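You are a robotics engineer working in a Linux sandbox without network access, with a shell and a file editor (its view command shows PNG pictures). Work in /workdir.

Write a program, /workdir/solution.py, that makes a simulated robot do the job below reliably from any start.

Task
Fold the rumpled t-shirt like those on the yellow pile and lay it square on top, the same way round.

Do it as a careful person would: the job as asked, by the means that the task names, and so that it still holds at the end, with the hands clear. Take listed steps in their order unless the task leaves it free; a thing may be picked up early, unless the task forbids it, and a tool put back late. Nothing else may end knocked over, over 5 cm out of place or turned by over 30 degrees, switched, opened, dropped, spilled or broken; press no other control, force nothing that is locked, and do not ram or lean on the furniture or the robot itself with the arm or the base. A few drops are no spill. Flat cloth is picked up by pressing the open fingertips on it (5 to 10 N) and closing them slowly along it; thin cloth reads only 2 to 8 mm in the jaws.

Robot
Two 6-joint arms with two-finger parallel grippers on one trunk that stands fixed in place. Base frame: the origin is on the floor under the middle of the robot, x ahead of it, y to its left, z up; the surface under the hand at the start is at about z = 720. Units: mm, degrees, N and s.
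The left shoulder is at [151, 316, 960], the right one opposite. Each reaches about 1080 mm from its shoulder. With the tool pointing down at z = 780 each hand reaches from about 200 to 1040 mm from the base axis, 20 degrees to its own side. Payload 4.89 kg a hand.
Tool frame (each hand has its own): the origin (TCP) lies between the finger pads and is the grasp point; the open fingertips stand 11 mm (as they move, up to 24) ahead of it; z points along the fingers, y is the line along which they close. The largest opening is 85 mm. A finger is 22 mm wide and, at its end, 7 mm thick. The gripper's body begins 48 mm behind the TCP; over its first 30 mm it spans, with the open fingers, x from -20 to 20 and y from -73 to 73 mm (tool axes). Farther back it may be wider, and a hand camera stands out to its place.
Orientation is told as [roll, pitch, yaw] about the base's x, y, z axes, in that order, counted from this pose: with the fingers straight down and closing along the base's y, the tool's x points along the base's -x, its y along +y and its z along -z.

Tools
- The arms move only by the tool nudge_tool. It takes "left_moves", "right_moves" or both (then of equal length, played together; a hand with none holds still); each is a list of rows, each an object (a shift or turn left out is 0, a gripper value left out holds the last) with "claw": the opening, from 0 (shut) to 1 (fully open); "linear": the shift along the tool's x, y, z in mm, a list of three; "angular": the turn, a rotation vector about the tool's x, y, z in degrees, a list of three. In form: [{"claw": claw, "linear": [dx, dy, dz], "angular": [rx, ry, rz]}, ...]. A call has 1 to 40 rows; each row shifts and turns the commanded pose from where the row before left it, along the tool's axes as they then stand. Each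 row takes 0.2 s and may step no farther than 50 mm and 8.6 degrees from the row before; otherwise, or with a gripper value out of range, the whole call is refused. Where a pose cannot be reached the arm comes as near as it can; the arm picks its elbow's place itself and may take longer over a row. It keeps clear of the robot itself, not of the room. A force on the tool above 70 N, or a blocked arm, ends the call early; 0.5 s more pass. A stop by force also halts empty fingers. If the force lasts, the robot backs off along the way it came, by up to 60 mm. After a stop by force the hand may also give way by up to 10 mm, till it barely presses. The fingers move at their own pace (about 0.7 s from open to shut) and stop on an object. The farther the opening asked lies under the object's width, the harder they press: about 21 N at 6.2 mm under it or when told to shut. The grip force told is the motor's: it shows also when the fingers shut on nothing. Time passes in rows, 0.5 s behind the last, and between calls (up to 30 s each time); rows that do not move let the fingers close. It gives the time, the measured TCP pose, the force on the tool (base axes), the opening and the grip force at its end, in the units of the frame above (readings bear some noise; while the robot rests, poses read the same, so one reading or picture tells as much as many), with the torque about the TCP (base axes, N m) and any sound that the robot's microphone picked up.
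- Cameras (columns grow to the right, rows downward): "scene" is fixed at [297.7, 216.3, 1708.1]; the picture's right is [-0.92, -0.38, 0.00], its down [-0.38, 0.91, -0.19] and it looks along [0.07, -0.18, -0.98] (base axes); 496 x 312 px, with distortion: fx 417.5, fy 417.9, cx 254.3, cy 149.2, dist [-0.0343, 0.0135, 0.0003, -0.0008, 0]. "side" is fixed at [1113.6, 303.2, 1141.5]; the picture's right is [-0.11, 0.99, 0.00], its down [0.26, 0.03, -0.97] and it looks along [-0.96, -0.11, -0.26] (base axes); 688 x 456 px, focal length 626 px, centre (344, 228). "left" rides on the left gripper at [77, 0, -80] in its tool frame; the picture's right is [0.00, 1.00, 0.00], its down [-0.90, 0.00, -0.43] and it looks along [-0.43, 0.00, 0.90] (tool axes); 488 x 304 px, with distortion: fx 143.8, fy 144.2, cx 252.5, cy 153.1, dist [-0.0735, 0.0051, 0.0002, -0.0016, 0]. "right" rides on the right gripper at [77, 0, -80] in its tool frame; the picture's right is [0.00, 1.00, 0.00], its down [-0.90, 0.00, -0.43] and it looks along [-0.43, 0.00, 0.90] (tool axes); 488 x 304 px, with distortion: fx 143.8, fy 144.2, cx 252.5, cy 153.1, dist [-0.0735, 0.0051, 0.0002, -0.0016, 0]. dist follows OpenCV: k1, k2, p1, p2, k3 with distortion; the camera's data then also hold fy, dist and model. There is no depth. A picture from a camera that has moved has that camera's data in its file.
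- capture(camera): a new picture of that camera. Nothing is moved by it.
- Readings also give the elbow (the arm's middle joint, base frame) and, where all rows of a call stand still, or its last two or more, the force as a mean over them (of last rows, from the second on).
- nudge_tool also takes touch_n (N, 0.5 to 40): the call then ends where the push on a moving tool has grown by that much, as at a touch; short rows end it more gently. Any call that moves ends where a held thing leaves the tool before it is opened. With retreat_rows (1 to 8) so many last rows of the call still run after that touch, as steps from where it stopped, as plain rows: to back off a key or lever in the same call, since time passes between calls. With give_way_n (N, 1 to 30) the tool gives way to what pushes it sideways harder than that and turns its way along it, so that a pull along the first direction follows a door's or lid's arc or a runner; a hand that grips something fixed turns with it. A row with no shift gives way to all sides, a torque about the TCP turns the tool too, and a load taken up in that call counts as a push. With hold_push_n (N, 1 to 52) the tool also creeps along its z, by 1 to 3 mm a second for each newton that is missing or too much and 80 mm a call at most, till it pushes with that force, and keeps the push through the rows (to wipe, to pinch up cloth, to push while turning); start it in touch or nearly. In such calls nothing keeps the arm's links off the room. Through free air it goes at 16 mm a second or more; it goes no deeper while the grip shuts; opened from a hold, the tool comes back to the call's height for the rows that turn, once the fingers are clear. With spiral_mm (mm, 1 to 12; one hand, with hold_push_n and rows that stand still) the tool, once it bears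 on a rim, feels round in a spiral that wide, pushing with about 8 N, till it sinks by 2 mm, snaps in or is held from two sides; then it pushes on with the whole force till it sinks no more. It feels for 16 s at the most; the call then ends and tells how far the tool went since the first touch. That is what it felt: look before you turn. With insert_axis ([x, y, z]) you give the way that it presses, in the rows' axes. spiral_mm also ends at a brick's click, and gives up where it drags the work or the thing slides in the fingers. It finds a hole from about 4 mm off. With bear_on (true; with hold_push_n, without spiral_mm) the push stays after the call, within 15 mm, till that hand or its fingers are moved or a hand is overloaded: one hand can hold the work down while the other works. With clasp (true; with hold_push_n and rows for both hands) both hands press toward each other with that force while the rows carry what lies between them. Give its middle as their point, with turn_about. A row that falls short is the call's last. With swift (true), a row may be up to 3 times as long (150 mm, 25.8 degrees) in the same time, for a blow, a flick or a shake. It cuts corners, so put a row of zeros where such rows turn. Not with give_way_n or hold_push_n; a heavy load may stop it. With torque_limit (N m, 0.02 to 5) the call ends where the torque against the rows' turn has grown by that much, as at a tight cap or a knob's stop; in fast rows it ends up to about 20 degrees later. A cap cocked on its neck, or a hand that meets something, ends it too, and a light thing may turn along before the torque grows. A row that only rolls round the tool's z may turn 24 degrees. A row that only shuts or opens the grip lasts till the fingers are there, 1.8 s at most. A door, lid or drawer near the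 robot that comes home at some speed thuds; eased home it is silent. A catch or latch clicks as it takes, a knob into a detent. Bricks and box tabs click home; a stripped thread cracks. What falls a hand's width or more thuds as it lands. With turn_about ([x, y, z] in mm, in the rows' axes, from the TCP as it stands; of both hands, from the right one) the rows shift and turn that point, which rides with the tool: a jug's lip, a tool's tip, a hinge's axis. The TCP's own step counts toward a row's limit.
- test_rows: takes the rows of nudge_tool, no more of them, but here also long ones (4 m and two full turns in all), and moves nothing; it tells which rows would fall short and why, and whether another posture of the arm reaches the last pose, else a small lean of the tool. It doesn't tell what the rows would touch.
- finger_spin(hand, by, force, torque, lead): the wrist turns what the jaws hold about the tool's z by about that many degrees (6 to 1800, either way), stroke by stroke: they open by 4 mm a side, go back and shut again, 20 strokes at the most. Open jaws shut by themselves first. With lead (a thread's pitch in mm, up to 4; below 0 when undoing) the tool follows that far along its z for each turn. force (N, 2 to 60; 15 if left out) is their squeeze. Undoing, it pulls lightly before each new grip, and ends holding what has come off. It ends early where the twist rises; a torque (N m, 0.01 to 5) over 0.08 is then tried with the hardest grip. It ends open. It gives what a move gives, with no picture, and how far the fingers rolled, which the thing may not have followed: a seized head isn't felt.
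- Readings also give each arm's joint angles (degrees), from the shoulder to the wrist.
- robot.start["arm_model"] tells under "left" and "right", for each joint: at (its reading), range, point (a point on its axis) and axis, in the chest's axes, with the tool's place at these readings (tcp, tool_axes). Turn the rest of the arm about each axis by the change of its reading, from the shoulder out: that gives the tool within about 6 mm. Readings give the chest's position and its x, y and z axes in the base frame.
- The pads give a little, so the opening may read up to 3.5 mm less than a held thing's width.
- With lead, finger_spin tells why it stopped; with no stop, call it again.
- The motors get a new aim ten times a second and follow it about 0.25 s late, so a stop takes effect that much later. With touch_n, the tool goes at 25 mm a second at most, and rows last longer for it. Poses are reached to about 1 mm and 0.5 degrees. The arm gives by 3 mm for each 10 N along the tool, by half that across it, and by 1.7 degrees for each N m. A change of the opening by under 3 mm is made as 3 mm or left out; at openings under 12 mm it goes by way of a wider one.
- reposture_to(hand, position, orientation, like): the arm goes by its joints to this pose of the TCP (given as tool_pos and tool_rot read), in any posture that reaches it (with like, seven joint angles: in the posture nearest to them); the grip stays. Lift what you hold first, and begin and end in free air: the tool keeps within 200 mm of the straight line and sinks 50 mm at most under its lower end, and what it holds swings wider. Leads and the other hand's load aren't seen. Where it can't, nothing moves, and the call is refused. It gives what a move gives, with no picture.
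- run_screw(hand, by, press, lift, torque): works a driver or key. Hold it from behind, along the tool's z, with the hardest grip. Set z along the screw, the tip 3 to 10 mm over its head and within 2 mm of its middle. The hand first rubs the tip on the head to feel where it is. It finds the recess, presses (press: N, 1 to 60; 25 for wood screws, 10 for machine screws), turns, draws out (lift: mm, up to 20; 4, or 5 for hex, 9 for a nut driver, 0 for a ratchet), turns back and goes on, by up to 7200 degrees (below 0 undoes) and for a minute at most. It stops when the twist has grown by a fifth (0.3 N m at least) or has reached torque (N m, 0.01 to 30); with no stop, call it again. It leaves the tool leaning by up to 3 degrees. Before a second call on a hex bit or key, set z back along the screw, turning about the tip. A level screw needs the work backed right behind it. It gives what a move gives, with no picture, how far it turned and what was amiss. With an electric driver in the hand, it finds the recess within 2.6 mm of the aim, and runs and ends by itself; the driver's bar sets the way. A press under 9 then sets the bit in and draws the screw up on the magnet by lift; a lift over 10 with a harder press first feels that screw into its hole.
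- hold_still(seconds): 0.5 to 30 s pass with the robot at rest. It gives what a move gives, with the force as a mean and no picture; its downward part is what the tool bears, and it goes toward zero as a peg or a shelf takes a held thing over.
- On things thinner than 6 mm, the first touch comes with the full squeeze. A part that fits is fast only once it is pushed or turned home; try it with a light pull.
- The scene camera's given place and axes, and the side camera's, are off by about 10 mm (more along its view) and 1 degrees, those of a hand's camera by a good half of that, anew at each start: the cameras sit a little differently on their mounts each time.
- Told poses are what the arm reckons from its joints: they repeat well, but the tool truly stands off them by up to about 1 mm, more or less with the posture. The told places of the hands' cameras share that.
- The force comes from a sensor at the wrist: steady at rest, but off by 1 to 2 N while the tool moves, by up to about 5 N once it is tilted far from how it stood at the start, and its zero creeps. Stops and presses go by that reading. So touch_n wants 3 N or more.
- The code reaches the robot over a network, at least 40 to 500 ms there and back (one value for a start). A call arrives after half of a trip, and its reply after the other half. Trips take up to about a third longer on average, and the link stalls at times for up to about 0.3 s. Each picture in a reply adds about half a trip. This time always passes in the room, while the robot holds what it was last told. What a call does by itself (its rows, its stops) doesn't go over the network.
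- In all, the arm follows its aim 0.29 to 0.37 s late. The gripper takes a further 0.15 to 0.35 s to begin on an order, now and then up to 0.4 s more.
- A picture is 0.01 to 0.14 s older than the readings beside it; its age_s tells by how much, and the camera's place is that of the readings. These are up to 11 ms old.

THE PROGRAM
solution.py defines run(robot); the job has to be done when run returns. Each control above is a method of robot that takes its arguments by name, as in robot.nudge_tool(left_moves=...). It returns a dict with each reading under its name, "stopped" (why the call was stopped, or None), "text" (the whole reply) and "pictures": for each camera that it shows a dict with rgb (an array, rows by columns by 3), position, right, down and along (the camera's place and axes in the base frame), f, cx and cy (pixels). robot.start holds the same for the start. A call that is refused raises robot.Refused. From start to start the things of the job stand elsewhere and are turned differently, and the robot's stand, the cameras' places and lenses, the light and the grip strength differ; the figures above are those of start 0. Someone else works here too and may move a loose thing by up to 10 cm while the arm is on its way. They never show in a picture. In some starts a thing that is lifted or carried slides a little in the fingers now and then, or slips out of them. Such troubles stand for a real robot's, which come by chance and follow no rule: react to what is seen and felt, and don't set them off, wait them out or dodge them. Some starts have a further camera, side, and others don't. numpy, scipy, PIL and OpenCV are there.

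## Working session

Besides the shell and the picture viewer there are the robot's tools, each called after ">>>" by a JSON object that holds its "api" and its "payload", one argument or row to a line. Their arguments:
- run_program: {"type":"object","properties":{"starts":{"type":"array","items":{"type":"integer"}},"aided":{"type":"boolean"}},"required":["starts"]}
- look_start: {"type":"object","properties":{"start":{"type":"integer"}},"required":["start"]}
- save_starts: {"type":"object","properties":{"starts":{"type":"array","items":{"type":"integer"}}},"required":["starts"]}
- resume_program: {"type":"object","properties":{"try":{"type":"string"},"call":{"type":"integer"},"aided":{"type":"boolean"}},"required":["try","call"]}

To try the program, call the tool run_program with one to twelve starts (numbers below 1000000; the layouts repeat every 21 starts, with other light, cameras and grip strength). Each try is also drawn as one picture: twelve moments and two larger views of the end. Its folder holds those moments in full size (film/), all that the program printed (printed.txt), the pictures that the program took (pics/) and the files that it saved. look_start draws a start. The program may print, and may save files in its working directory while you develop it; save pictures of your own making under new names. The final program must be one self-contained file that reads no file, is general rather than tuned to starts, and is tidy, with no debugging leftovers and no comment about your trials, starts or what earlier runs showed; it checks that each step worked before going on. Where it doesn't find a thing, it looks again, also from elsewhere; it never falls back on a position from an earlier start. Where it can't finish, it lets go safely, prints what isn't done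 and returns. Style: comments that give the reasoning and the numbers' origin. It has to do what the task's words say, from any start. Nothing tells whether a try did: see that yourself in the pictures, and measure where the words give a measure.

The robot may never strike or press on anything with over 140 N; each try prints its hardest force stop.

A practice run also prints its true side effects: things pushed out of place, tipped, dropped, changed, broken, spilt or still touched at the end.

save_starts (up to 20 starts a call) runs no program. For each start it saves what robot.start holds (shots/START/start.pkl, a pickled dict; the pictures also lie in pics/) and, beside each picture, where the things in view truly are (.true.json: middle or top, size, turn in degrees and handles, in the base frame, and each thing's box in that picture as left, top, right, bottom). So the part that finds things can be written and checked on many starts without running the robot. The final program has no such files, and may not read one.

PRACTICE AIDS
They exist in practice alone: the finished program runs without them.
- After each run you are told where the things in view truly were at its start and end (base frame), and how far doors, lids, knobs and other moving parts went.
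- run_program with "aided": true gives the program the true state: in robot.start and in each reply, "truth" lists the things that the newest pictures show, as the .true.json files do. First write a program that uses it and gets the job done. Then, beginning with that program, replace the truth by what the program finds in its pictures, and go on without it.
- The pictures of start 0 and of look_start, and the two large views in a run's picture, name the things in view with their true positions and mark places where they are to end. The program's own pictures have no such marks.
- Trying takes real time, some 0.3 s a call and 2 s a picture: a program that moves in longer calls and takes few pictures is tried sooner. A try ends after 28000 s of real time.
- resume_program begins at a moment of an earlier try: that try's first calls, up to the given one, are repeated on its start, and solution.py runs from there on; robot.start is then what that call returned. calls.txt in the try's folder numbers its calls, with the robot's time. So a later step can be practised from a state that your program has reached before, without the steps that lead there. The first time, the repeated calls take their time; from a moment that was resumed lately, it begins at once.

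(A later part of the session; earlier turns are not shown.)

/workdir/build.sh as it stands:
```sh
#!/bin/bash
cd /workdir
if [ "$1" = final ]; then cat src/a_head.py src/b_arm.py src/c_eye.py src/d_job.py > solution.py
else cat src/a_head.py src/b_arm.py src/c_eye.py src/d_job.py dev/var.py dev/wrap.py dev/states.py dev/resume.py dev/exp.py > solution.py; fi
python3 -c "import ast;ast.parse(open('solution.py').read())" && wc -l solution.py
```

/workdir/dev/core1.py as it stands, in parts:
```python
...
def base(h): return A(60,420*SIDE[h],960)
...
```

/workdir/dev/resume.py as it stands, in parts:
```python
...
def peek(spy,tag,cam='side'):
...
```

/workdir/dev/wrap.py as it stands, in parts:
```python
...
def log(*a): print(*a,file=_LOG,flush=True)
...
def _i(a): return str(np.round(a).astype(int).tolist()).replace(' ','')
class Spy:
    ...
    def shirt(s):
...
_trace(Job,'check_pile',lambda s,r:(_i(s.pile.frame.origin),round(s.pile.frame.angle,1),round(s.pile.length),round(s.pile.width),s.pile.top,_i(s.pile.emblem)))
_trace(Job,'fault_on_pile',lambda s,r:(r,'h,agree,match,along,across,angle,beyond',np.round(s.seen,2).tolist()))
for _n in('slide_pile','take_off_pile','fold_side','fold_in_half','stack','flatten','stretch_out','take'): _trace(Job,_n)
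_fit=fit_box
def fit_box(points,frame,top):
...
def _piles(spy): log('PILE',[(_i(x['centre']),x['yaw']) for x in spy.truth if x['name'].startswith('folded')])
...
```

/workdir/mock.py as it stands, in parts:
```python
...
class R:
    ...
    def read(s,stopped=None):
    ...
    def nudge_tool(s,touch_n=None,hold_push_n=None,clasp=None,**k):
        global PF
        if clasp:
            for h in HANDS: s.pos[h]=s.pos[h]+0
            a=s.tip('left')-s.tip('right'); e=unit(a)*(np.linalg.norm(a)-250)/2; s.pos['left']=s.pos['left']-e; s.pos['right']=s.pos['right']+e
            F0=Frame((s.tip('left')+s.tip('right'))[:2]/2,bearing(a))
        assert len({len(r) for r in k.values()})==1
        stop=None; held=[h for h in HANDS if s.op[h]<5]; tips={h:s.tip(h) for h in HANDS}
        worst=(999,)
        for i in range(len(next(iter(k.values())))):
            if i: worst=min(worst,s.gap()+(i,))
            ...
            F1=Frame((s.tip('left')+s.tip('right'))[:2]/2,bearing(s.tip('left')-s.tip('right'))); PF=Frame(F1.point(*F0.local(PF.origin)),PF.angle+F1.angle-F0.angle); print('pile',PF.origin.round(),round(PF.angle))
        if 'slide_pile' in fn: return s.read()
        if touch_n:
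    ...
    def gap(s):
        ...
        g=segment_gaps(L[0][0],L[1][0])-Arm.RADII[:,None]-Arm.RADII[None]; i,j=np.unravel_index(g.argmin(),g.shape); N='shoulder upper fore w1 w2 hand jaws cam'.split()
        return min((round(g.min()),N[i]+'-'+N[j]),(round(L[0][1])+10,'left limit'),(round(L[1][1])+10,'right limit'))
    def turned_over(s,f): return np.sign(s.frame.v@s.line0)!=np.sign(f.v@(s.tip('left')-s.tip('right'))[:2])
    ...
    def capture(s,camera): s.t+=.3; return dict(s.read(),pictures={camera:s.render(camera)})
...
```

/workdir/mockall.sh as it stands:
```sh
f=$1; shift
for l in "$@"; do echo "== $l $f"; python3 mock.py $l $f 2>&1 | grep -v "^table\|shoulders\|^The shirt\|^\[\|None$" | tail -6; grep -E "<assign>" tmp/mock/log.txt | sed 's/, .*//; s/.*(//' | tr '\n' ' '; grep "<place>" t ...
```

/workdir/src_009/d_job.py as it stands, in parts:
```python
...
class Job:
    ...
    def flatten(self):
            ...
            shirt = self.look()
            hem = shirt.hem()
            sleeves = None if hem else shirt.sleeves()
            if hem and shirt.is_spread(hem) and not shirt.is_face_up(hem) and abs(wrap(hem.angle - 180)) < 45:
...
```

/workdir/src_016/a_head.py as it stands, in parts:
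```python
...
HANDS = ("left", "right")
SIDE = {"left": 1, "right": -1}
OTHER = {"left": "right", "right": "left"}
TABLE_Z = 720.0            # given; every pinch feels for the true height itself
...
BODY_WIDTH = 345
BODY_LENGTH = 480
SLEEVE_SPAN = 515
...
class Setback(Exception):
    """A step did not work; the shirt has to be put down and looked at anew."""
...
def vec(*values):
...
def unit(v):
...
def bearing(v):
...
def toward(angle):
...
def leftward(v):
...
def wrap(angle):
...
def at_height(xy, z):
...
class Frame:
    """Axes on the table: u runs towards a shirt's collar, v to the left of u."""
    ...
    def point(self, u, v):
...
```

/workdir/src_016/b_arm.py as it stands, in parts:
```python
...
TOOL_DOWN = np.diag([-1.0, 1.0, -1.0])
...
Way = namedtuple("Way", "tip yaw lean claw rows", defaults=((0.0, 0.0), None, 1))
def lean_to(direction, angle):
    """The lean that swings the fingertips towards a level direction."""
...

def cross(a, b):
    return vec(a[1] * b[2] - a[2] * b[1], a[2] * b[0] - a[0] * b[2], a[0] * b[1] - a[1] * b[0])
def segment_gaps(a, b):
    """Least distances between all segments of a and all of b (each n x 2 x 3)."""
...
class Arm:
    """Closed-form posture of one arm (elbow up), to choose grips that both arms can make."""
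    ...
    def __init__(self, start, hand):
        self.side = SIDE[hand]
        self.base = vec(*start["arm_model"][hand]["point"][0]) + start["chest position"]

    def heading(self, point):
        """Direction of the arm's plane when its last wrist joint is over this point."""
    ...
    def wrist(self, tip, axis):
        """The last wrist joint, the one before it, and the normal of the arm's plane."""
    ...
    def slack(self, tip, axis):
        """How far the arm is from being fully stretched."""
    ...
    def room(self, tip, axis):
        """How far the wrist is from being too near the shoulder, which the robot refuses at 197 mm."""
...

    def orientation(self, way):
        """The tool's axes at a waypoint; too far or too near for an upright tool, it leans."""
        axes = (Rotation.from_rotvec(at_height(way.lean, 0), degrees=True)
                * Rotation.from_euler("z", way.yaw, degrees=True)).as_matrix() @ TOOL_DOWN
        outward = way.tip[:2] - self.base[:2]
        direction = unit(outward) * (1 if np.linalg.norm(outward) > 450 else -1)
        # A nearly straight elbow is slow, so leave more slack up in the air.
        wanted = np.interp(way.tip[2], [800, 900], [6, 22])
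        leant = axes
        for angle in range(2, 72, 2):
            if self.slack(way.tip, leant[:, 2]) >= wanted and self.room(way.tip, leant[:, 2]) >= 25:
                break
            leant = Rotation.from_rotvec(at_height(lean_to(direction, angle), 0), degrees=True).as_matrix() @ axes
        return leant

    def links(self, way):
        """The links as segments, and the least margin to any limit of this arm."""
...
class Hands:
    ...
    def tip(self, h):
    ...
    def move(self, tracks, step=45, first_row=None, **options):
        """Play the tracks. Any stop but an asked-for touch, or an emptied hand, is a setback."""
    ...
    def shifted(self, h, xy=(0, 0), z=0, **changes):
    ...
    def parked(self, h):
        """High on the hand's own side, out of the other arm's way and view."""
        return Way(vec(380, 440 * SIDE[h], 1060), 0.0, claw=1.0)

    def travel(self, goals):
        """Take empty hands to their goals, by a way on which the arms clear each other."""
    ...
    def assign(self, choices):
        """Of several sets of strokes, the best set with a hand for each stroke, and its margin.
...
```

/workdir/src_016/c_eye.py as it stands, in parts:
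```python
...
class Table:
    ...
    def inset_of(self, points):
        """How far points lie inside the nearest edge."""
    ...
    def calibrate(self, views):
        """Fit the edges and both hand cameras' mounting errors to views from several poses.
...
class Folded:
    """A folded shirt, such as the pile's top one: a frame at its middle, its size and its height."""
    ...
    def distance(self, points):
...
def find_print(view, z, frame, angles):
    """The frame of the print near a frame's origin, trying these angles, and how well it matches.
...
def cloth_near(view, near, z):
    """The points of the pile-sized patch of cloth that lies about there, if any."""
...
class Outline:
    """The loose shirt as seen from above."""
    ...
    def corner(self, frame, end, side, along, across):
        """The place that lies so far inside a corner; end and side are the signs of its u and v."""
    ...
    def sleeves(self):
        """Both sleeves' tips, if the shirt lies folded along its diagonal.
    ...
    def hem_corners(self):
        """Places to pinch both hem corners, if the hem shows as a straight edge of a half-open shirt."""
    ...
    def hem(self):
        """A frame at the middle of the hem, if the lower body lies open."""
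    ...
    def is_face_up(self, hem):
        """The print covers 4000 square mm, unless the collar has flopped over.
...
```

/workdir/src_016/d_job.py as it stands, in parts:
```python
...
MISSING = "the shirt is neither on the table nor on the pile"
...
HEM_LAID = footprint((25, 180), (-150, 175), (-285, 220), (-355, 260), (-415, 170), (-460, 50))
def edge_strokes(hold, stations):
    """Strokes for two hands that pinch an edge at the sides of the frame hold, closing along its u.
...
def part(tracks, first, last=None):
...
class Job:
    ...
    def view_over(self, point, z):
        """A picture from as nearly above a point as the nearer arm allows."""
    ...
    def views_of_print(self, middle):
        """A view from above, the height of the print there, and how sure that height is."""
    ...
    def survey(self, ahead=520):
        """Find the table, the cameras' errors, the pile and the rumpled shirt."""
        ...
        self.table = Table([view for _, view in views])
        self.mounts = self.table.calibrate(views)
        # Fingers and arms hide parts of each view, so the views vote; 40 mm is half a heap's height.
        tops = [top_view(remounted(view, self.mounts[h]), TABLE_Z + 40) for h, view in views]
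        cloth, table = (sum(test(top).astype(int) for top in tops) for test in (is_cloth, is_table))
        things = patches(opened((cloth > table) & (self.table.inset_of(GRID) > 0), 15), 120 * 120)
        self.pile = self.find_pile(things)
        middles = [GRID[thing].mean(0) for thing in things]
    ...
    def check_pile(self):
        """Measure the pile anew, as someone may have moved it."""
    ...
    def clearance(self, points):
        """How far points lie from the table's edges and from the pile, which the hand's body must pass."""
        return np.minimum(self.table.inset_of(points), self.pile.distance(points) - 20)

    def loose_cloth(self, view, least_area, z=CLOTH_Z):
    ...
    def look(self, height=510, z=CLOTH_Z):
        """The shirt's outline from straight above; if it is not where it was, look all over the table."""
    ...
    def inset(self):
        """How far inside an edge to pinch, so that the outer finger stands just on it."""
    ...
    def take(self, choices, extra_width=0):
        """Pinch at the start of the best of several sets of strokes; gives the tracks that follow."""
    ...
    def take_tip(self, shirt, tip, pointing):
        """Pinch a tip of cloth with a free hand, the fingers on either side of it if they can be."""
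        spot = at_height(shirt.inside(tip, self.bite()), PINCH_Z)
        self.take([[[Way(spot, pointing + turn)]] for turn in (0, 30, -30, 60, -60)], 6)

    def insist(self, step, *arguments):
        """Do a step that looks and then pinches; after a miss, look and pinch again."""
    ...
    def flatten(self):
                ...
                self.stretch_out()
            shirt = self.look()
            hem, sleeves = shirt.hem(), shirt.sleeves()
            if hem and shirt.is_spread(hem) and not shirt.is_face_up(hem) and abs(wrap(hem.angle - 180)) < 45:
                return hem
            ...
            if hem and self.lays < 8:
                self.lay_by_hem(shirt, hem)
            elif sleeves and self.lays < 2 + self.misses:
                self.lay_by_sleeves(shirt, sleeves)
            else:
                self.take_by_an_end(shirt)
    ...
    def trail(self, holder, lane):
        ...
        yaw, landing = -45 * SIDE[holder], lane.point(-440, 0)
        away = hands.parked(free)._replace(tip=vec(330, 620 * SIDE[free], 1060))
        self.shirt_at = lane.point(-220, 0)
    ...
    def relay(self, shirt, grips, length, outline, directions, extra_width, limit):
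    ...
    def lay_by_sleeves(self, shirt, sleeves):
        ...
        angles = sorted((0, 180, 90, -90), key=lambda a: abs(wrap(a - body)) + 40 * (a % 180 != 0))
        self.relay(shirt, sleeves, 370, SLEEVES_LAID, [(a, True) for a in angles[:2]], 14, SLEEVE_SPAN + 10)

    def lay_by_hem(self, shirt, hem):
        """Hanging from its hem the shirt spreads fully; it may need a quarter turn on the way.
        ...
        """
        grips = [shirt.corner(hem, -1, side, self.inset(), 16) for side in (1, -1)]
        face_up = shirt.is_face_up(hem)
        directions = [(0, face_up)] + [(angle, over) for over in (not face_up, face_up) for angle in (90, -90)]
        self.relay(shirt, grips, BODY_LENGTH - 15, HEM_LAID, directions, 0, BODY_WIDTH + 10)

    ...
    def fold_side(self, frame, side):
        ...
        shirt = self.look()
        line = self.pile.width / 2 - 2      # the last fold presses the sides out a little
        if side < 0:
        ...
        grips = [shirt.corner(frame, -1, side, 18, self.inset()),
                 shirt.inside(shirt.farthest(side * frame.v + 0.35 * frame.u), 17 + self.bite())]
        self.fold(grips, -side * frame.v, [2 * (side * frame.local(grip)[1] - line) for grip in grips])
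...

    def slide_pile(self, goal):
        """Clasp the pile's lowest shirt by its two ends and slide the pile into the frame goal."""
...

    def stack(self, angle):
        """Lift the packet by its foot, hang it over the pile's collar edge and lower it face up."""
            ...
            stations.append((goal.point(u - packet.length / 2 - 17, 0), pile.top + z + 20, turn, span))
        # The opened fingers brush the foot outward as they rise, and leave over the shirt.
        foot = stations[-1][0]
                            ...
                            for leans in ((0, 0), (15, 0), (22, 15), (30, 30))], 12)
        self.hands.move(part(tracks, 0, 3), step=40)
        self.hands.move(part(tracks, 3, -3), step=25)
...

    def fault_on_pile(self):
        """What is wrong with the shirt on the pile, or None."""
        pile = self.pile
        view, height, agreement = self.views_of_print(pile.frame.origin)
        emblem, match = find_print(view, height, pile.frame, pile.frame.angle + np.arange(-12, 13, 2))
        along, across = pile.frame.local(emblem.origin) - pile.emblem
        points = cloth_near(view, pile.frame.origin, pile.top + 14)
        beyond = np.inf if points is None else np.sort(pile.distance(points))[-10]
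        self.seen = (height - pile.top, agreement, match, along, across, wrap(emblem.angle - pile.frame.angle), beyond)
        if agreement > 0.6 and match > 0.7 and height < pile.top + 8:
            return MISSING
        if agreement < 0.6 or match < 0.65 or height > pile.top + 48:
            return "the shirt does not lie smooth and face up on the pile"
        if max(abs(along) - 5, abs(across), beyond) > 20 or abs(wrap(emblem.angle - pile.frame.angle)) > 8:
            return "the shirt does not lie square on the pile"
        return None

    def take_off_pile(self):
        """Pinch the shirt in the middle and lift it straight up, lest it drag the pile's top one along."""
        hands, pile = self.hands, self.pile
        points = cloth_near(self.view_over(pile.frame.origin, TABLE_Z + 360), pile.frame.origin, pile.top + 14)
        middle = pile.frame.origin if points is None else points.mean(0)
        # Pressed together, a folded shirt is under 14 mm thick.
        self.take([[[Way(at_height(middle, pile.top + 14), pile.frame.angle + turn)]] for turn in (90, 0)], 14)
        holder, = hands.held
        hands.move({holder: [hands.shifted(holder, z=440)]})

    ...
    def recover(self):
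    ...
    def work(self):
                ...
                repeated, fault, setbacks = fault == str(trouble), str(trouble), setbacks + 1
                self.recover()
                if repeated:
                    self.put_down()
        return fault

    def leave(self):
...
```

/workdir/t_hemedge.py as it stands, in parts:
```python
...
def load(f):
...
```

View /workdir/tmp/far.png

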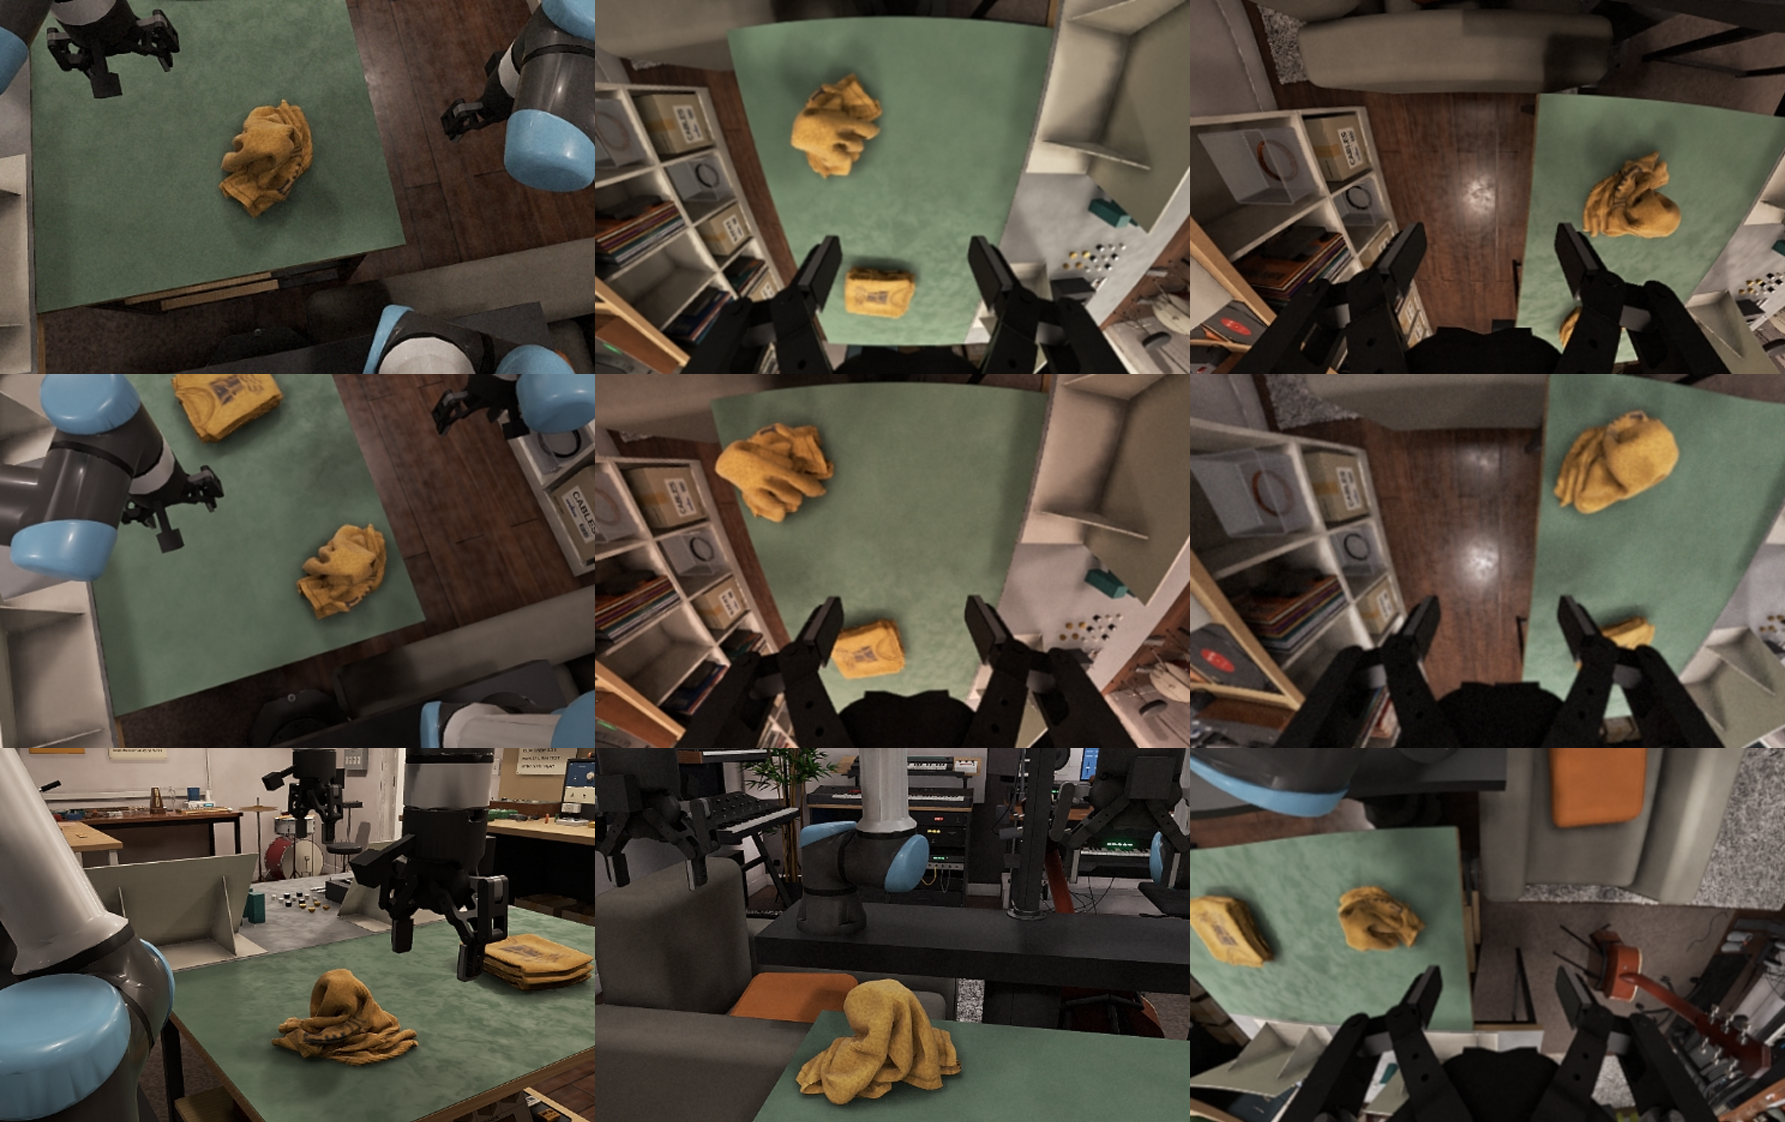

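```bash
cd /workdir; python3 - <<'E'
import re
p='src/b_arm.py'; s=open(p).read()
def rep(a,b):
    global s
    assert s.count(a)==1,(s.count(a),a); s=s.replace(a,b)
rep('''        self.base = vec(*start["arm_model"][hand]["point"][0]) + start["chest position"]
''','''        self.base = vec(*start["arm_model"][hand]["point"][0]) + start["chest position"]
        self.fence = np.inf    # how far out to its side the forearm may go while the hand is at the table
''')
rep('''    def orientation(self, way):
        """The tool's axes at a waypoint; too far or too near for an upright tool, it leans."""
        axes = (Rotation.from_rotvec(at_height(way.lean, 0), degrees=True)
                * Rotation.from_euler("z", way.yaw, degrees=True)).as_matrix() @ TOOL_DOWN
        outward = way.tip[:2] - self.base[:2]
        direction = unit(outward) * (1 if np.linalg.norm(outward) > 450 else -1)
        # A nearly straight elbow is slow, so leave more slack up in the air.
        wanted = np.interp(way.tip[2], [800, 900], [6, 22])
        leant = axes
        for angle in range(2, 72, 2):
            if self.slack(way.tip, leant[:, 2]) >= wanted and self.room(way.tip, leant[:, 2]) >= 25:
                break
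            leant = Rotation.from_rotvec(at_height(lean_to(direction, angle), 0), degrees=True).as_matrix() @ axes
        return leant
''','''    def is_fenced_in(self, tip, axis):
        """Whether the forearm's end stays inside the fence, which gives way as the hand rises."""
        _, inner, normal = self.wrist(tip, axis)
        return self.side * (inner - self.OFFSET * normal)[1] < self.fence + max(0, tip[2] - TABLE_Z - 40)

    def orientation(self, way):
        """The tool's axes at a waypoint. Where an upright tool would not do, it leans as little as it must."""
        axes = (Rotation.from_rotvec(at_height(way.lean, 0), degrees=True)
                * Rotation.from_euler("z", way.yaw, degrees=True)).as_matrix() @ TOOL_DOWN
        # At the fence it leans mostly about the line of closing, which keeps both fingertips level.
        facing = toward(way.yaw)
        axes = leant_until(axes, self.side * unit(facing * facing[1] + (0, 0.25)),
                           lambda z: self.is_fenced_in(way.tip, z))
        outward = way.tip[:2] - self.base[:2]
        # A nearly straight elbow is slow, so leave more slack up in the air.
        wanted = np.interp(way.tip[2], [800, 900], [6, 22])
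        return leant_until(axes, unit(outward) * (1 if np.linalg.norm(outward) > 450 else -1),
                           lambda z: self.slack(way.tip, z) >= wanted and self.room(way.tip, z) >= 25)
''')
rep('''def cross(a, b):''','''def leant_until(axes, direction, is_enough):
    """A tool's axes with the fingertips swung towards a direction till its z passes a test."""
    leant = axes
    for angle in range(2, 72, 2):
        if is_enough(leant[:, 2]):
            break
        leant = Rotation.from_rotvec(at_height(lean_to(direction, angle), 0), degrees=True).as_matrix() @ axes
    return leant


def cross(a, b):''')
rep('''        return Way(vec(380, 440 * SIDE[h], 1060), 0.0, claw=1.0)
''','''        return Way(vec(380, SIDE[h] * min(440, self.arms[h].fence - 40), 1060), 0.0, claw=1.0)
''')
open(p,'w').write(s)

p='src/d_job.py'; s=open(p).read()
rep('''        self.mounts = self.table.calibrate(views)
''','''        self.mounts = self.table.calibrate(views)
        # Display boards, 285 mm higher than the table, stand 40 mm behind its back edge. With the
        # table end-on that edge is under the left arm, whose forearm needs 70 mm to pass.
        x0, y0, x1, y1 = self.table.edges
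        self.hands.arms["left"].fence = y1 - 30 if x1 - x0 > y1 - y0 else np.inf
''')
rep('''        return np.minimum(self.table.inset_of(points), self.pile.distance(points) - 20)
''','''        fence = self.hands.arms["left"].fence - 70 - points[..., 1]
        return np.min([self.table.inset_of(points), self.pile.distance(points) - 20, fence], 0)
''')
rep('''        """How far points lie from the table's edges and from the pile, which the hand's body must pass."""''',
'''        """How far points lie from the table's edges, and from the pile and the fence, which an arm must pass."""''')
rep('''for turn in (0, 30, -30, 60, -60)], 6)''','''for turn in (0, 30, -30, 60, -60)], 16)''')
rep('''        """Pinch a tip of cloth with a free hand, the fingers on either side of it if they can be."""
''','''        """Pinch a tip of cloth with a free hand, the fingers on either side of it if they can be.

        The cloth may lie thick there, and a thick pinch slips unless it is 40 mm wide.
        """
''')
rep('''            hem, sleeves = shirt.hem(), shirt.sleeves()
''','''            hem = shirt.hem()
''')
rep('''                self.lay_by_hem(shirt, hem)
            elif sleeves and self.lays < 2 + self.misses:
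                self.lay_by_sleeves(shirt, sleeves)
''','''                corners = [shirt.corner(hem, -1, side, self.inset(), 16) for side in (1, -1)]
                self.lay_by_hem(shirt, corners, shirt.is_face_up(hem), 0)
            elif self.lays < 4 + self.misses and (corners := shirt.hem_corners()):
                # Which face is up does not show yet, so assume the one that saves a turn.
                self.lay_by_hem(shirt, corners, sum(corners)[0] / 2 < shirt.middle[0], 14)
            elif self.lays < 2 + self.misses and (sleeves := shirt.sleeves()):
                self.lay_by_sleeves(shirt, sleeves)
''')
rep('''angles[:2]], 14, SLEEVE_SPAN + 10)''','''angles[:2]], 20, SLEEVE_SPAN + 10)''')
rep('''    def lay_by_hem(self, shirt, hem):''','''    def lay_by_hem(self, shirt, corners, face_up, extra_width):''')
rep('''        grips = [shirt.corner(hem, -1, side, self.inset(), 16) for side in (1, -1)]
        face_up = shirt.is_face_up(hem)
''','')
rep('''self.relay(shirt, grips, BODY_LENGTH - 15, HEM_LAID, directions, 0, BODY_WIDTH + 10)''','''self.relay(shirt, corners, BODY_LENGTH - 15, HEM_LAID, directions, extra_width, BODY_WIDTH + 10)''')
rep('''line = self.pile.width / 2 - 2 ''','''line = self.pile.width / 2 - 4 ''')
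rep('''side * frame.v + 0.35 * frame.u''','''side * frame.v + 0.6 * frame.u''')
rep('''vec(330, 620 * SIDE[free], 1060))''','''vec(330, 620 * SIDE[free], 1160))''')
a=s.index('    def slide_pile'); b=s.index('    def stack(')
s=s[:a]+'''    def near_side(self):
        """The direction from the pile's middle to the side that faces the robot, and how far off that side is."""
        pile = self.pile
        halves = ((pile.frame.u, pile.length / 2), (pile.frame.v, pile.width / 2))
        return min(((sign * axis, half) for axis, half in halves for sign in (1, -1)), key=lambda side: side[0][0])

    def slide_pile(self, start, shift, **options):
        """Set the open fingertips down at a place and move them, with the hand leaning clear of the pile."""
        hands, inward = self.hands, self.near_side()[0]
        h = "left" if start[1] > 0 else "right"
        way = Way(start, bearing(-inward), lean_to(-inward, 30), 1.0)
        hands.travel({h: way._replace(tip=start + at_height(40 * inward, 120)), OTHER[h]: hands.parked(OTHER[h])})
        hands.move({h: [way]}, step=25)
        hands.move({h: [hands.shifted(h, rows=4), hands.shifted(h, shift)]}, step=7, **options)
        hands.move({h: [hands.shifted(h, 50 * inward, 130)]})

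    def reach_pile(self):
        """Find the pile as it lies now. If it is too far for two hands to get over it, draw it in."""
        self.check_pile()
        for _ in range(3):
            pile, inward = self.pile, self.near_side()[0]
            # 290 mm beyond the folded shirt's middle leaves room for the fingers between the two.
            way = pile.frame.origin[0] - self.shirt_at[0] - 290
            if pile.frame.origin[0] < 700 or way < 35:
                return
            self.home = self.home or pile.frame
            # Pressed together, its shirts stick to each other better than to the table.
            shift = way * inward / -inward[0]
            self.slide_pile(at_height(pile.frame.origin + 50 * inward, pile.top), shift, hold_push_n=9)
            pile.frame = Frame(pile.frame.origin + shift, pile.frame.angle)
            self.check_pile()

    def return_pile(self):
        """Push the pile back by its lowest shirt, which carries the rest and spares the top one."""
        pile = self.pile
        for _ in range(4):
            points = self.pile_outline()
            pile.frame = fit_box(points, Frame(points.mean(0), pile.frame.angle), pile.top).frame
            shift = self.home.origin - pile.frame.origin
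            inward, half = self.near_side()
            if shift @ inward > -20:
                break
            # Open fingertips are 13 mm shorter than shut ones, so these pass 4 mm over the table.
            start = at_height(pile.frame.origin + (half + 35) * inward, TABLE_Z - 2)
            self.slide_pile(start, shift - 32 * inward)
            pile.frame = Frame(self.home.origin, pile.frame.angle)
        if np.linalg.norm(shift) > 45:
            raise Setback("the pile is not back in its place")
        self.home = None

    def pile_outline(self, view=None):
        """The points of the pile and of whatever lies on it."""
        pile = self.pile
        points = cloth_near(view or self.view_over(pile.frame.origin, TABLE_Z + 360), pile.frame.origin, pile.top + 14)
        if points is None:
            raise Setback("the pile is not where it was")
        return points

'''+s[b:]
a=s.index('        # The opened fingers brush the foot outward'); b=s.index('        self.hands.move(part(tracks, 0, 3), step=40)')
s=s[:a]+'''        # Upright, the opened fingers brush the foot outward as they rise. Leaning they would drag it.
        def strokes(brush):
            foot = stations[-1][0] + brush * goal.u
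            return edge_strokes(hold, stations + [(foot, pile.top + 42, turn, span), (foot, pile.top + 70, turn, span),
                                                  (pile.frame.origin, pile.top + 130, turn, span)])

        # Close to the robot the wrists may have to lean away from it, the left one first.
        # Where the pile lies crosswise, one hand works behind the other, and they lean apart.
        steps = np.arange(len(stations) + 3)
        choices = [leant(strokes(22 * (1 - leans[0] / 30)), goal.u, leans, np.interp(steps, (4, 7), (0, 1)))
                   for leans in ((0, 0), (15, 0), (22, 15), (30, 30))]
        choices += [leant(strokes(22), goal.v, (lean, -lean), np.interp(steps, (1, 3), (0, 1))) for lean in (10, 20)]
        tracks = self.take(choices, 12)
'''+s[b:]
a=s.index('    def fault_on_pile'); b=s.index('        # Pressed together, a folded shirt')
s=s[:a]+'''    def fault_on_pile(self):
        """What is wrong with the shirt on the pile, or None."""
        pile = self.pile
        view, height, agreement = self.views_of_print(pile.frame.origin)
        emblem, match = find_print(view, height, pile.frame, pile.frame.angle + np.arange(-16, 17, 2))
        along, across = pile.frame.local(emblem.origin) - pile.emblem
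        # How far the outline passes the pile's on each side; the ten outermost cells may be noise.
        local = np.sort(pile.frame.local(self.pile_outline(view)), 0)
        (foot, right), (collar, left) = (-local[10], local[-10]) - vec(pile.length, pile.width) / 2
        self.seen = (height - pile.top, agreement, match, along, across, wrap(emblem.angle - pile.frame.angle), collar, foot, left, right)
        if agreement > 0.6 and match > 0.7 and height < pile.top + 8:
            return MISSING
        if agreement < 0.6 or match < 0.65 or height > pile.top + 48:
            return "the shirt does not lie smooth and face up on the pile"
        # The task allows 25 mm. The pile's length was measured without its collar's points, and
        # on a shirt that lies square the print is some 20 mm nearer to the collar than on the pile's.
        if (max(collar - 8, foot, left, right, left + right - 4, abs(along - 20), abs(across)) > 23
                or abs(wrap(emblem.angle - pile.frame.angle)) > 14):
            return "the shirt does not lie square on the pile"
        return None

    def take_off_pile(self):
        """Pinch the shirt in the middle and lift it straight up, lest it drag the pile's top one along."""
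        hands, pile = self.hands, self.pile
        middle = self.pile_outline().mean(0)
'''+s[b:]
rep('''                self.look()
                self.check_pile()
                self.return_pile()''','''                self.look()
                self.return_pile()''')
rep('''                self.recover()
                with suppress(Setback):
                    self.check_pile()
''','''                self.recover()
''')
open(p,'w').write(s)
E
sed -i "s/for _n in('slide_pile',/for _n in('slide_pile','return_pile',/; s/h,agree,match,along,across,angle,beyond/h,agree,match,along,across,angle,collar,foot,left,right/; s/^_trace(Outline,'sleeves'.*/&\n_trace(Outline,'hem_corners',lambda s,r:r and _i(r))/" dev/wrap.py
python3 - <<'E'
p='/workdir/mock.py'; s=open(p).read()
a=s.index("        if clasp:\n            for h"); b=s.index("        assert len({len(r)")
s=s[:a]+s[b:]
a=s.index("        if clasp:\n            F1"); b=s.index("        if 'slide_pile' in fn: return")
s=s[:a]+'''        if 'slide_pile' in fn and len(k)==1:
            h=next(iter(k)).split('_')[0]; d=(s.tip(h)-tips[h])
            if hold_push_n: PF=Frame(PF.origin+d[:2],PF.angle); print('pile',PF.origin.round())
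            elif abs(d[2])<3 and tips[h][2]<730:
                gap=Folded(PF,232,206,780).distance(s.tip(h)[:2]) if np.linalg.norm(d)<60 else Folded(PF,232,206,780).distance(tips[h][:2])-np.linalg.norm(d)
                PF=Frame(PF.origin+unit(d[:2])*max(0,-gap),PF.angle); print('pile',PF.origin.round())
'''+s[b:]
s=s.replace("        return min((round(g.min())","        e=L[0][0][3][0]; B=np.hypot(max(0,370-e[1]),max(0,e[2]-1005))-30 if lay in(4,8) else 999\n        return min((round(B),'BOARD'),(round(g.min())")
open(p,'w').write(s)
E
echo "def experiment(job,spy,name): pass" > dev/exp.py; ./build.sh; bash mockall.sh 0 4 8 1 0; bash mockall.sh 1 4 8
```

```text
1579 solution.py
== 4 0
pile [763. -24.]
TIGHT ['insist', 'stack', 'move'] (28, 'right limit', 21)
322 None [26.0, 1.0, 0.94, 0.03, -0.01, 0.0, 1.14, 0.52, -0.15, 1.14]
pile [974. -58.]
pile [1070.  -74.]
cpu 12.6 t 354
346 293 260 169 169 12 49 49 106 106 56 63 66 26  ([715,-70], 0) ([540,-305], -90) ([540,205], 90) ([725,-70], 0) ([581,147], 95) ([552,-274], -100) ([818,-70], 0)
== 8 0
pile [ 749. -151.]
pile [ 743. -153.]
pile [ 951. -101.]
pile [985. -92.]
Not done: the shirt is not spread out
cpu 22.2 t 651
320 301 250 158 158 1 67 67 93 93 58 72 66 -14 213 301 158 158 -1 60 60 97 97 50 90 68 -7 335 301 157 157  ([715,-90], 0) ([540,-335], -90) ([540,175], 90) ([715,-90], 0) ([571,137], 95) ([600,-278], -90) ([798,-80], 0) ([715,-90], 0) ([540,-335], -90) ([715,-90], 0) ([600,138], 90) ([561,-277], -95) ([797,-41], 5) ([715,-90], 0) ([540,-335], -90) ([715,-90], 0)
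  <take> SETBACK the arms cannot reach the shirt
  <stack> SETBACK the arms cannot reach the shirt
  <take> SETBACK the arms cannot reach the shirt
== 1 0
274 None [26.0, 0.99, 0.94, 0.04, 0.05, 0.0, 1.31, 1.61, 1.21, 0.81]
cpu 10.6 t 281
301 298 257 225 225 67 67 72 72 88 55 66 53  ([734,75], 5) ([540,325], 90) ([540,-195], -90) ([735,60], 0) ([540,288], 90) ([758,90], 0)
== 0 0
273 None [24.0, 1.0, 0.94, 0.11, -0.07, 0.0, 0.57, 1.02, 0.9, 0.57]
cpu 10.6 t 280
301 294 267 203 203 69 69 57 57 94 48 66 52  ([725,50], 0) ([560,315], 90) ([550,-225], -90) ([715,40], 0) ([540,318], 90) ([738,110], 0)
== 4 1
pile [829. -35.]
pile [762. -24.]
290 None [26.0, 1.0, 0.94, -0.04, -0.01, 0.0, 1.1, 0.4, -0.04, 1.38]
pile [974. -58.]
pile [1070.  -74.]
cpu 11.8 t 322
346 293 260 169 169 154 154 56 63 66 26  ([715,-70], 0) ([540,-305], -90) ([540,205], 90) ([725,-70], 0) ([818,-70], 0)
== 8 1
pile [ 749. -152.]
pile [ 743. -153.]
pile [ 951. -101.]
pile [985. -93.]
Not done: the shirt is not spread out
cpu 19.3 t 619
320 301 250 158 158 116 116 56 72 66 -14 213 301 158 158 -1 60 60 97 97 48 90 68 -7 335 301 158 158  ([715,-90], 0) ([540,-335], -90) ([540,175], 90) ([715,-90], 0) ([798,-80], 0) ([715,-90], 0) ([540,-335], -90) ([715,-90], 0) ([600,138], 90) ([561,-277], -95) ([797,-41], 5) ([715,-90], 0) ([540,-335], -90) ([715,-90], 0)
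  <take> SETBACK the arms cannot reach the shirt
  <stack> SETBACK the arms cannot reach the shirt
  <take> SETBACK the arms cannot reach the shirt
```

```bash
cd /workdir; cat > t_stack.py <<'E'
import sys,pickle,numpy as np,types
exec(''.join(open('/workdir/src/'+f).read() for f in('a_head.py','b_arm.py','c_eye.py','d_job.py')))
st=pickle.load(open('shots/8/start.pkl','rb'))
class Stop(Exception): pass
def margin(px,py,th,pk=(470,-70),fence=301,detail=False):
    job=Job(types.SimpleNamespace(start=st)); job.hands.arms['left'].fence=fence
    job.pile=Folded(Frame((px,py),th),233,214,776)
    pts=np.mgrid[-116:117:2,-106:107:2].reshape(2,-1).T+np.array(pk,float)
    sh=Outline.__new__(Outline); sh.points=pts; sh.middle=pts.mean(0); sh.hull=cv2.convexHull(pts.astype(np.float32))[:,0].astype(float)
    job.look=lambda *a:sh
    res=[]
    def take(choices,w):
        for c in choices:
            tr,m=job.hands.assign([c]); res.append(round(m) if tr else None)
            if detail and tr:
                N='shoulder upper fore w1 w2 hand jaws cam'.split(); out=[]
                for i in range(len(tr['left'])):
                    (a,m1),(b,m2)=(job.hands.arms[h].links(tr[h][i]) for h in HANDS)
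                    g=segment_gaps(a,b)-Arm.RADII[:,None]-Arm.RADII[None]; k,j=np.unravel_index(g.argmin(),g.shape)
                    out.append(min((round(g.min()),N[k]+'-'+N[j]),(round(m1),'L'),(round(m2),'R')))
                print([round(tr[h][0].yaw) for h in HANDS],out)
        raise Stop
    job.take=take
    try: job.stack(180)
    except Stop: pass
    return res
if __name__=='__main__':
    print(margin(750,-150,104,detail=True))
    for th in (104,90,81,70):
        for py in(-150,-75,0,75):
            print(th,py,[margin(px,py,th)[-3:] for px in(700,750)],margin(750,py,th)[0])
E
python3 t_stack.py
```

```text
[-90, -90] [(22, 'hand-cam'), (22, 'hand-cam'), (22, 'hand-cam'), (-32, 'w2-w1'), (-24, 'w2-w1'), (-18, 'w2-w1'), (-18, 'w2-w1'), (-19, 'w2-w1'), (-14, 'w2-w1'), (-14, 'w2-w1'), (-3, 'w2-w1'), (2, 'w2-w1'), (-18, 'w2-w1')]
[-90, -90] [(22, 'hand-cam'), (22, 'hand-cam'), (22, 'hand-cam'), (-32, 'w2-w1'), (-24, 'w2-w1'), (-12, 'w2-w1'), (-5, 'w2-w1'), (6, 'w2-w2'), (3, 'w2-w1'), (2, 'w2-w1'), (1, 'w2-w1'), (1, 'w2-w1'), (7, 'w2-w1')]
[-90, -90] [(22, 'hand-cam'), (22, 'hand-cam'), (22, 'hand-cam'), (-32, 'w2-w1'), (-24, 'w2-w1'), (-15, 'w2-w1'), (-13, 'w2-w1'), (-11, 'w2-w1'), (-13, 'w2-w1'), (-13, 'w2-w1'), (-13, 'w2-w1'), (-13, 'w2-w1'), (-9, 'w2-w1')]
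[-90, -90] [(22, 'hand-cam'), (22, 'hand-cam'), (22, 'hand-cam'), (-32, 'w2-w1'), (-24, 'w2-w1'), (-16, 'w2-w1'), (-17, 'w2-w1'), (-17, 'w2-w1'), (-18, 'w2-w1'), (-18, 'w2-w1'), (-18, 'w2-w1'), (-18, 'w2-w1'), (-16, 'w2-w1')]
[-90, -90] [(22, 'hand-cam'), (22, 'hand-cam'), (19, 'hand-cam'), (17, 'hand-w1'), (26, 'w2-w1'), (39, 'w2-w1'), (43, 'w2-fore'), (25, 'w2-fore'), (18, 'w2-fore'), (20, 'w2-fore'), (19, 'w2-fore'), (22, 'w2-fore'), (33, 'w2-fore')]
[-90, -90] [(22, 'hand-cam'), (22, 'hand-cam'), (21, 'hand-cam'), (55, 'hand-cam'), (59, 'hand-cam'), (62, 'hand-cam'), (48, 'w2-fore'), (26, 'w2-fore'), (13, 'w2-fore'), (6, 'w1-upper'), (1, 'w2-fore'), (0, 'w2-fore'), (35, 'w2-fore')]
[-43, -43, -43, -43, -19, -6]
104 -150 [[-43, -19, -6], [-43, -19, -6]] -43
104 -75 [[-43, -19, -6], [-43, -19, -6]] -43
104 0 [[-43, -19, -6], [-48, -24, -4]] -41
104 75 [[-39, -24, -4], [-49, -24, -4]] -44
90 -150 [[-28, -4, 12], [-28, -4, 12]] -28
90 -75 [[-28, -4, 12], [-28, -4, 12]] -28
90 0 [[-5, 8, 12], [-15, 6, 13]] -15
90 75 [[1, 23, 17], [-10, 19, 13]] -12
81 -150 [[2, 6, 22], [-6, 6, 22]] -19
81 -75 [[7, 16, 22], [0, 15, 22]] -9
81 0 [[15, 32, 26], [7, 30, 24]] -3
81 75 [[21, 47, 40], [13, 44, 35]] 4
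70 -150 [[18, 28, 22], [13, 28, 22]] -4
70 -75 [[26, 45, 38], [23, 44, 37]] 4
70 0 [[35, 62, 53], [30, 60, 52]] 12
70 75 [[42, 75, 68], [37, 75, 66]] 21
```

```bash
cd /workdir; python3 - <<'E'
exec(open('t_stack.py').read().split("if __name__")[0])
for th in (70,60,50,40):
    for py in(-100,-50,0,50):
        print(th,py,[margin(px,py,th) for px in(780,)])
print(margin(780,-50,55,detail=True))
E
```

```text
70 -100 [[1, 30, 30, 18, 38, 32]]
70 -50 [[6, 37, 36, 22, 49, 42]]
70 0 [[12, 44, 42, 26, 59, 51]]
70 50 [[17, 46, 46, 32, 68, 59]]
60 -100 [[16, 45, 45, 37, 65, 57]]
60 -50 [[22, 52, 52, 41, 76, 67]]
60 0 [[28, 55, 55, 46, 82, 77]]
60 50 [[34, 56, 56, 51, 82, 82]]
50 -100 [[32, 58, 58, 52, 82, 82]]
50 -50 [[39, 63, 63, 57, 82, 82]]
50 0 [[46, 64, 64, 61, 82, 82]]
50 50 [[52, 65, 65, 65, 82, 82]]
40 -100 [[50, 68, 68, 65, 82, 82]]
40 -50 [[57, 71, 71, 68, 82, 82]]
40 0 [[62, 72, 72, 60, 82, 82]]
40 50 [[67, 72, 72, 72, 82, 82]]
[-90, 90] [(82, 'w2-w2'), (82, 'w2-w2'), (82, 'w2-w2'), (66, 'hand-hand'), (66, 'hand-hand'), (55, 'w2-w2'), (44, 'w2-w2'), (37, 'w2-w1'), (34, 'w2-w1'), (32, 'w2-w1'), (30, 'w2-w1'), (30, 'w2-w1'), (39, 'w2-w1')]
[-90, 90] [(82, 'w2-w2'), (82, 'w2-w2'), (82, 'w2-w2'), (66, 'hand-hand'), (66, 'hand-hand'), (69, 'w2-w2'), (74, 'w2-w2'), (83, 'w2-w2'), (81, 'w2-w2'), (80, 'w2-w2'), (79, 'w2-w2'), (79, 'w2-w2'), (85, 'w2-w2')]
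[-90, 90] [(82, 'w2-w2'), (82, 'w2-w2'), (82, 'w2-w2'), (66, 'hand-hand'), (66, 'hand-hand'), (66, 'w2-w2'), (64, 'w2-w2'), (66, 'w2-w2'), (62, 'w2-w2'), (61, 'w2-w2'), (60, 'w2-w2'), (60, 'w2-w2'), (68, 'w2-w2')]
[-90, 90] [(82, 'w2-w2'), (82, 'w2-w2'), (82, 'w2-w2'), (66, 'hand-hand'), (66, 'hand-hand'), (62, 'w2-w2'), (56, 'w2-w2'), (54, 'w2-w2'), (50, 'w2-w2'), (50, 'w2-w2'), (50, 'w2-w2'), (49, 'w2-w2'), (57, 'w2-w2')]
[-90, 90] [(82, 'w2-w2'), (82, 'w2-w2'), (96, 'hand-hand'), (101, 'hand-hand'), (102, 'hand-hand'), (106, 'hand-hand'), (109, 'R'), (103, 'R'), (97, 'R'), (94, 'R'), (90, 'R'), (90, 'R'), (106, 'R')]
[-90, 90] [(82, 'w2-w2'), (82, 'w2-w2'), (108, 'hand-hand'), (109, 'R'), (111, 'R'), (102, 'R'), (96, 'R'), (91, 'R'), (86, 'R'), (84, 'R'), (80, 'R'), (80, 'R'), (93, 'R')]
[30, 58, 58, 49, 82, 80]
```

```bash
cd /workdir; python3 - <<'E'
p='src/d_job.py'; s=open(p).read()
def rep(a,b):
    global s
    assert s.count(a)==1,(s.count(a),a); s=s.replace(a,b)
a=s.index('    def near_side'); b=s.index('    def pile_outline(')
s=s[:a]+'''    def sledge(self):
        """The pile's frame, turned so that its u points away from the side by which it is moved."""
        frame = self.pile.frame
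        return Frame(frame.origin, frame.angle - 90 * round(self.home.angle / 90))

    def slide_pile(self, goal, behind, z, **options):
        """Set the open fingertips down so far behind the pile's middle, and steer it to a point.

        Like a sledge it follows an arc along its own axis; two fingers hold it on one of 200 mm radius.
        """
        hands, start = self.hands, self.sledge()
        h = "left" if self.home.origin[1] > 0 else "right"
        chord = goal - start.origin
        sharpest = np.degrees(np.linalg.norm(chord) / 200)
        turn = np.clip(wrap(2 * (bearing(chord) - start.angle)), -sharpest, sharpest)

        def way(t, back=0, rise=0):
            middle = start.origin + t * chord - np.radians(turn) / 2 * t * (1 - t) * leftward(chord)
            frame = Frame(middle, start.angle + t * turn)
            # The lean keeps the hand's body off the pile, and lengthens the reach.
            return Way(at_height(frame.point(-behind - back, 0), z + rise), frame.angle, lean_to(frame.u, 30), 1.0)

        gap = 30 * (z < self.pile.top)
        hands.travel({h: way(0, gap + 30, 120), OTHER[h]: hands.parked(OTHER[h])})
        hands.move({h: [way(0, gap)]}, step=25)
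        hands.move({h: [way(0)._replace(rows=4)] + [way(t) for t in np.linspace(0, 1, 9)[1:]]}, step=7, **options)
        hands.move({h: [way(1, 50, 130)]})
        self.pile.frame = Frame(goal, self.pile.frame.angle + turn)

    def reach_pile(self):
        """Find the pile as it lies now. If two hands cannot get over it side by side, draw it in and turn it."""
        self.check_pile()
        for _ in range(3):
            frame = self.pile.frame
            # 310 mm beyond the folded shirt's middle leaves room for a hand between the two.
            way = frame.origin[0] - self.shirt_at[0] - 310
            if frame.origin[0] < 700 or way < 35:
                return
            self.home = self.home or frame
            heading = toward(self.sledge().angle + (np.clip(frame.angle, -45, 45) - frame.angle) / 2)
            # Pressed together, its shirts stick to the fingers and to each other better than to the table.
            self.slide_pile(frame.origin - heading * way / heading[0], 50, self.pile.top, hold_push_n=9)
            self.check_pile()

    def return_pile(self):
        """Push the pile back by its lowest shirt, which carries the rest and spares the top one."""
        pile = self.pile
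        for pushes in range(4):
            points = self.pile_outline()
            pile.frame = fit_box(points, Frame(points.mean(0), pile.frame.angle), pile.top).frame
            rest = self.sledge().local(self.home.origin)
            if rest[0] < 20 or pushes == 3:
                break
            # Open fingertips are 13 mm shorter than shut ones, so these pass 4 mm over the table.
            self.slide_pile(self.home.origin, -self.sledge().local(points)[:, 0].min(), TABLE_Z - 2)
        if np.linalg.norm(rest) > 45 or abs(wrap(pile.frame.angle - self.home.angle)) > 27:
            raise Setback("the pile is not back in its place")
        self.home = None

'''+s[b:]
a=s.index('        # Upright, the opened fingers brush'); b=s.index('        self.hands.move(part(tracks, 0, 3), step=40)')
s=s[:a]+'''        # Close to the robot the wrists may have to lean away from it, the left one first.
        choices = []
        for leans in ((0, 0), (15, 0), (22, 15), (30, 30)):
            # Upright, the opened fingers brush the foot outward as they rise; leaning they would drag it.
            foot = stations[-1][0] + 22 * (1 - leans[0] / 30) * goal.u
            leaving = [(xy, pile.top + z, turn, span) for xy, z in ((foot, 42), (foot, 70), (pile.frame.origin, 130))]
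            strokes = edge_strokes(hold, stations + leaving)
            choices.append(leant(strokes, goal.u, leans, np.interp(range(len(strokes[0])), (4, 7), (0, 1))))
        tracks = self.take(choices, 12)
'''+s[b:]
open(p,'w').write(s)

p='mock.py'; s=open(p).read()
a=s.index("        if 'slide_pile' in fn and len(k)==1"); b=s.index("        if 'slide_pile' in fn: return")
s=s[:a]+'''        if 'slide_pile' in fn and len(k)==1:
            h=next(iter(k)).split('_')[0]; d=(s.tip(h)-tips[h])
            if hold_push_n or (abs(d[2])<3 and tips[h][2]<730):
                F0=Frame(tips[h][:2],yaws[h]); F1=Frame(s.tip(h)[:2],bearing(s.R[h][:,1])-90); q=F0.local(PF.origin)
                if not hold_push_n: q[0]=min(q[0],103)
                PF=Frame(F1.point(*q),PF.angle+F1.angle-F0.angle); print('pile',PF.origin.round(),round(PF.angle))
'''+s[b:]
s=s.replace("        worst=(999,)\n","        worst=(999,); yaws={h:bearing(s.R[h][:,1])-90 for h in HANDS}\n")
open(p,'w').write(s)
E
cat > dev/exp.py <<'E'

def experiment(job,spy,name): pass
def far_test(job,spy):
    job.survey(); _piles(spy)
    job.shirt_at=vec(470,-70)
    sp=Job.slide_pile
    def _sp(self,*a,**k):
        sp(self,*a,**k); spy.capture('right','slid'); _piles(spy); log('expected',_i(self.pile.frame.origin),round(self.pile.frame.angle)); peek(spy,'slid','scene')
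    Job.slide_pile=_sp
    job.reach_pile(); _piles(spy)
    job.return_pile(); _piles(spy)
    job.leave()
E
./build.sh; bash mockall.sh 0 4 8
```

```text
1595 solution.py
== 4 0
pile [852.  16.] 55
pile [783.  74.] 45
321 None [24.0, 1.0, 0.94, 0.07, -0.01, 0.0, 0.41, 0.41, -1.0, 0.41]
pile [972. -47.] 70
pile [1073.  -74.] 81
cpu 12.3 t 357
346 293 260 169 169 12 49 49 106 106 56 63 66 51  ([715,-70], 0) ([540,-305], -90) ([540,205], 90) ([725,-70], 0) ([581,147], 95) ([552,-274], -100) ([818,-70], 0)
== 8 0
pile [783. -44.] 51
pile [763. -27.] 45
323 None [24.0, 0.99, 0.94, -0.08, -0.18, 0.0, 1.85, -0.94, 0.47, 0.53]
pile [958. -97.] 96
pile [990. -92.] 103
cpu 12.6 t 353
320 301 250 158 158 1 67 67 93 93 58 72 66 55  ([715,-90], 0) ([540,-335], -90) ([540,175], 90) ([715,-90], 0) ([571,137], 95) ([600,-278], -90) ([798,-80], 0)
```

```bash
cd /workdir; echo "FRESH=far_test" >> dev/exp.py; ./build.sh
```

```text
1596 solution.py
```

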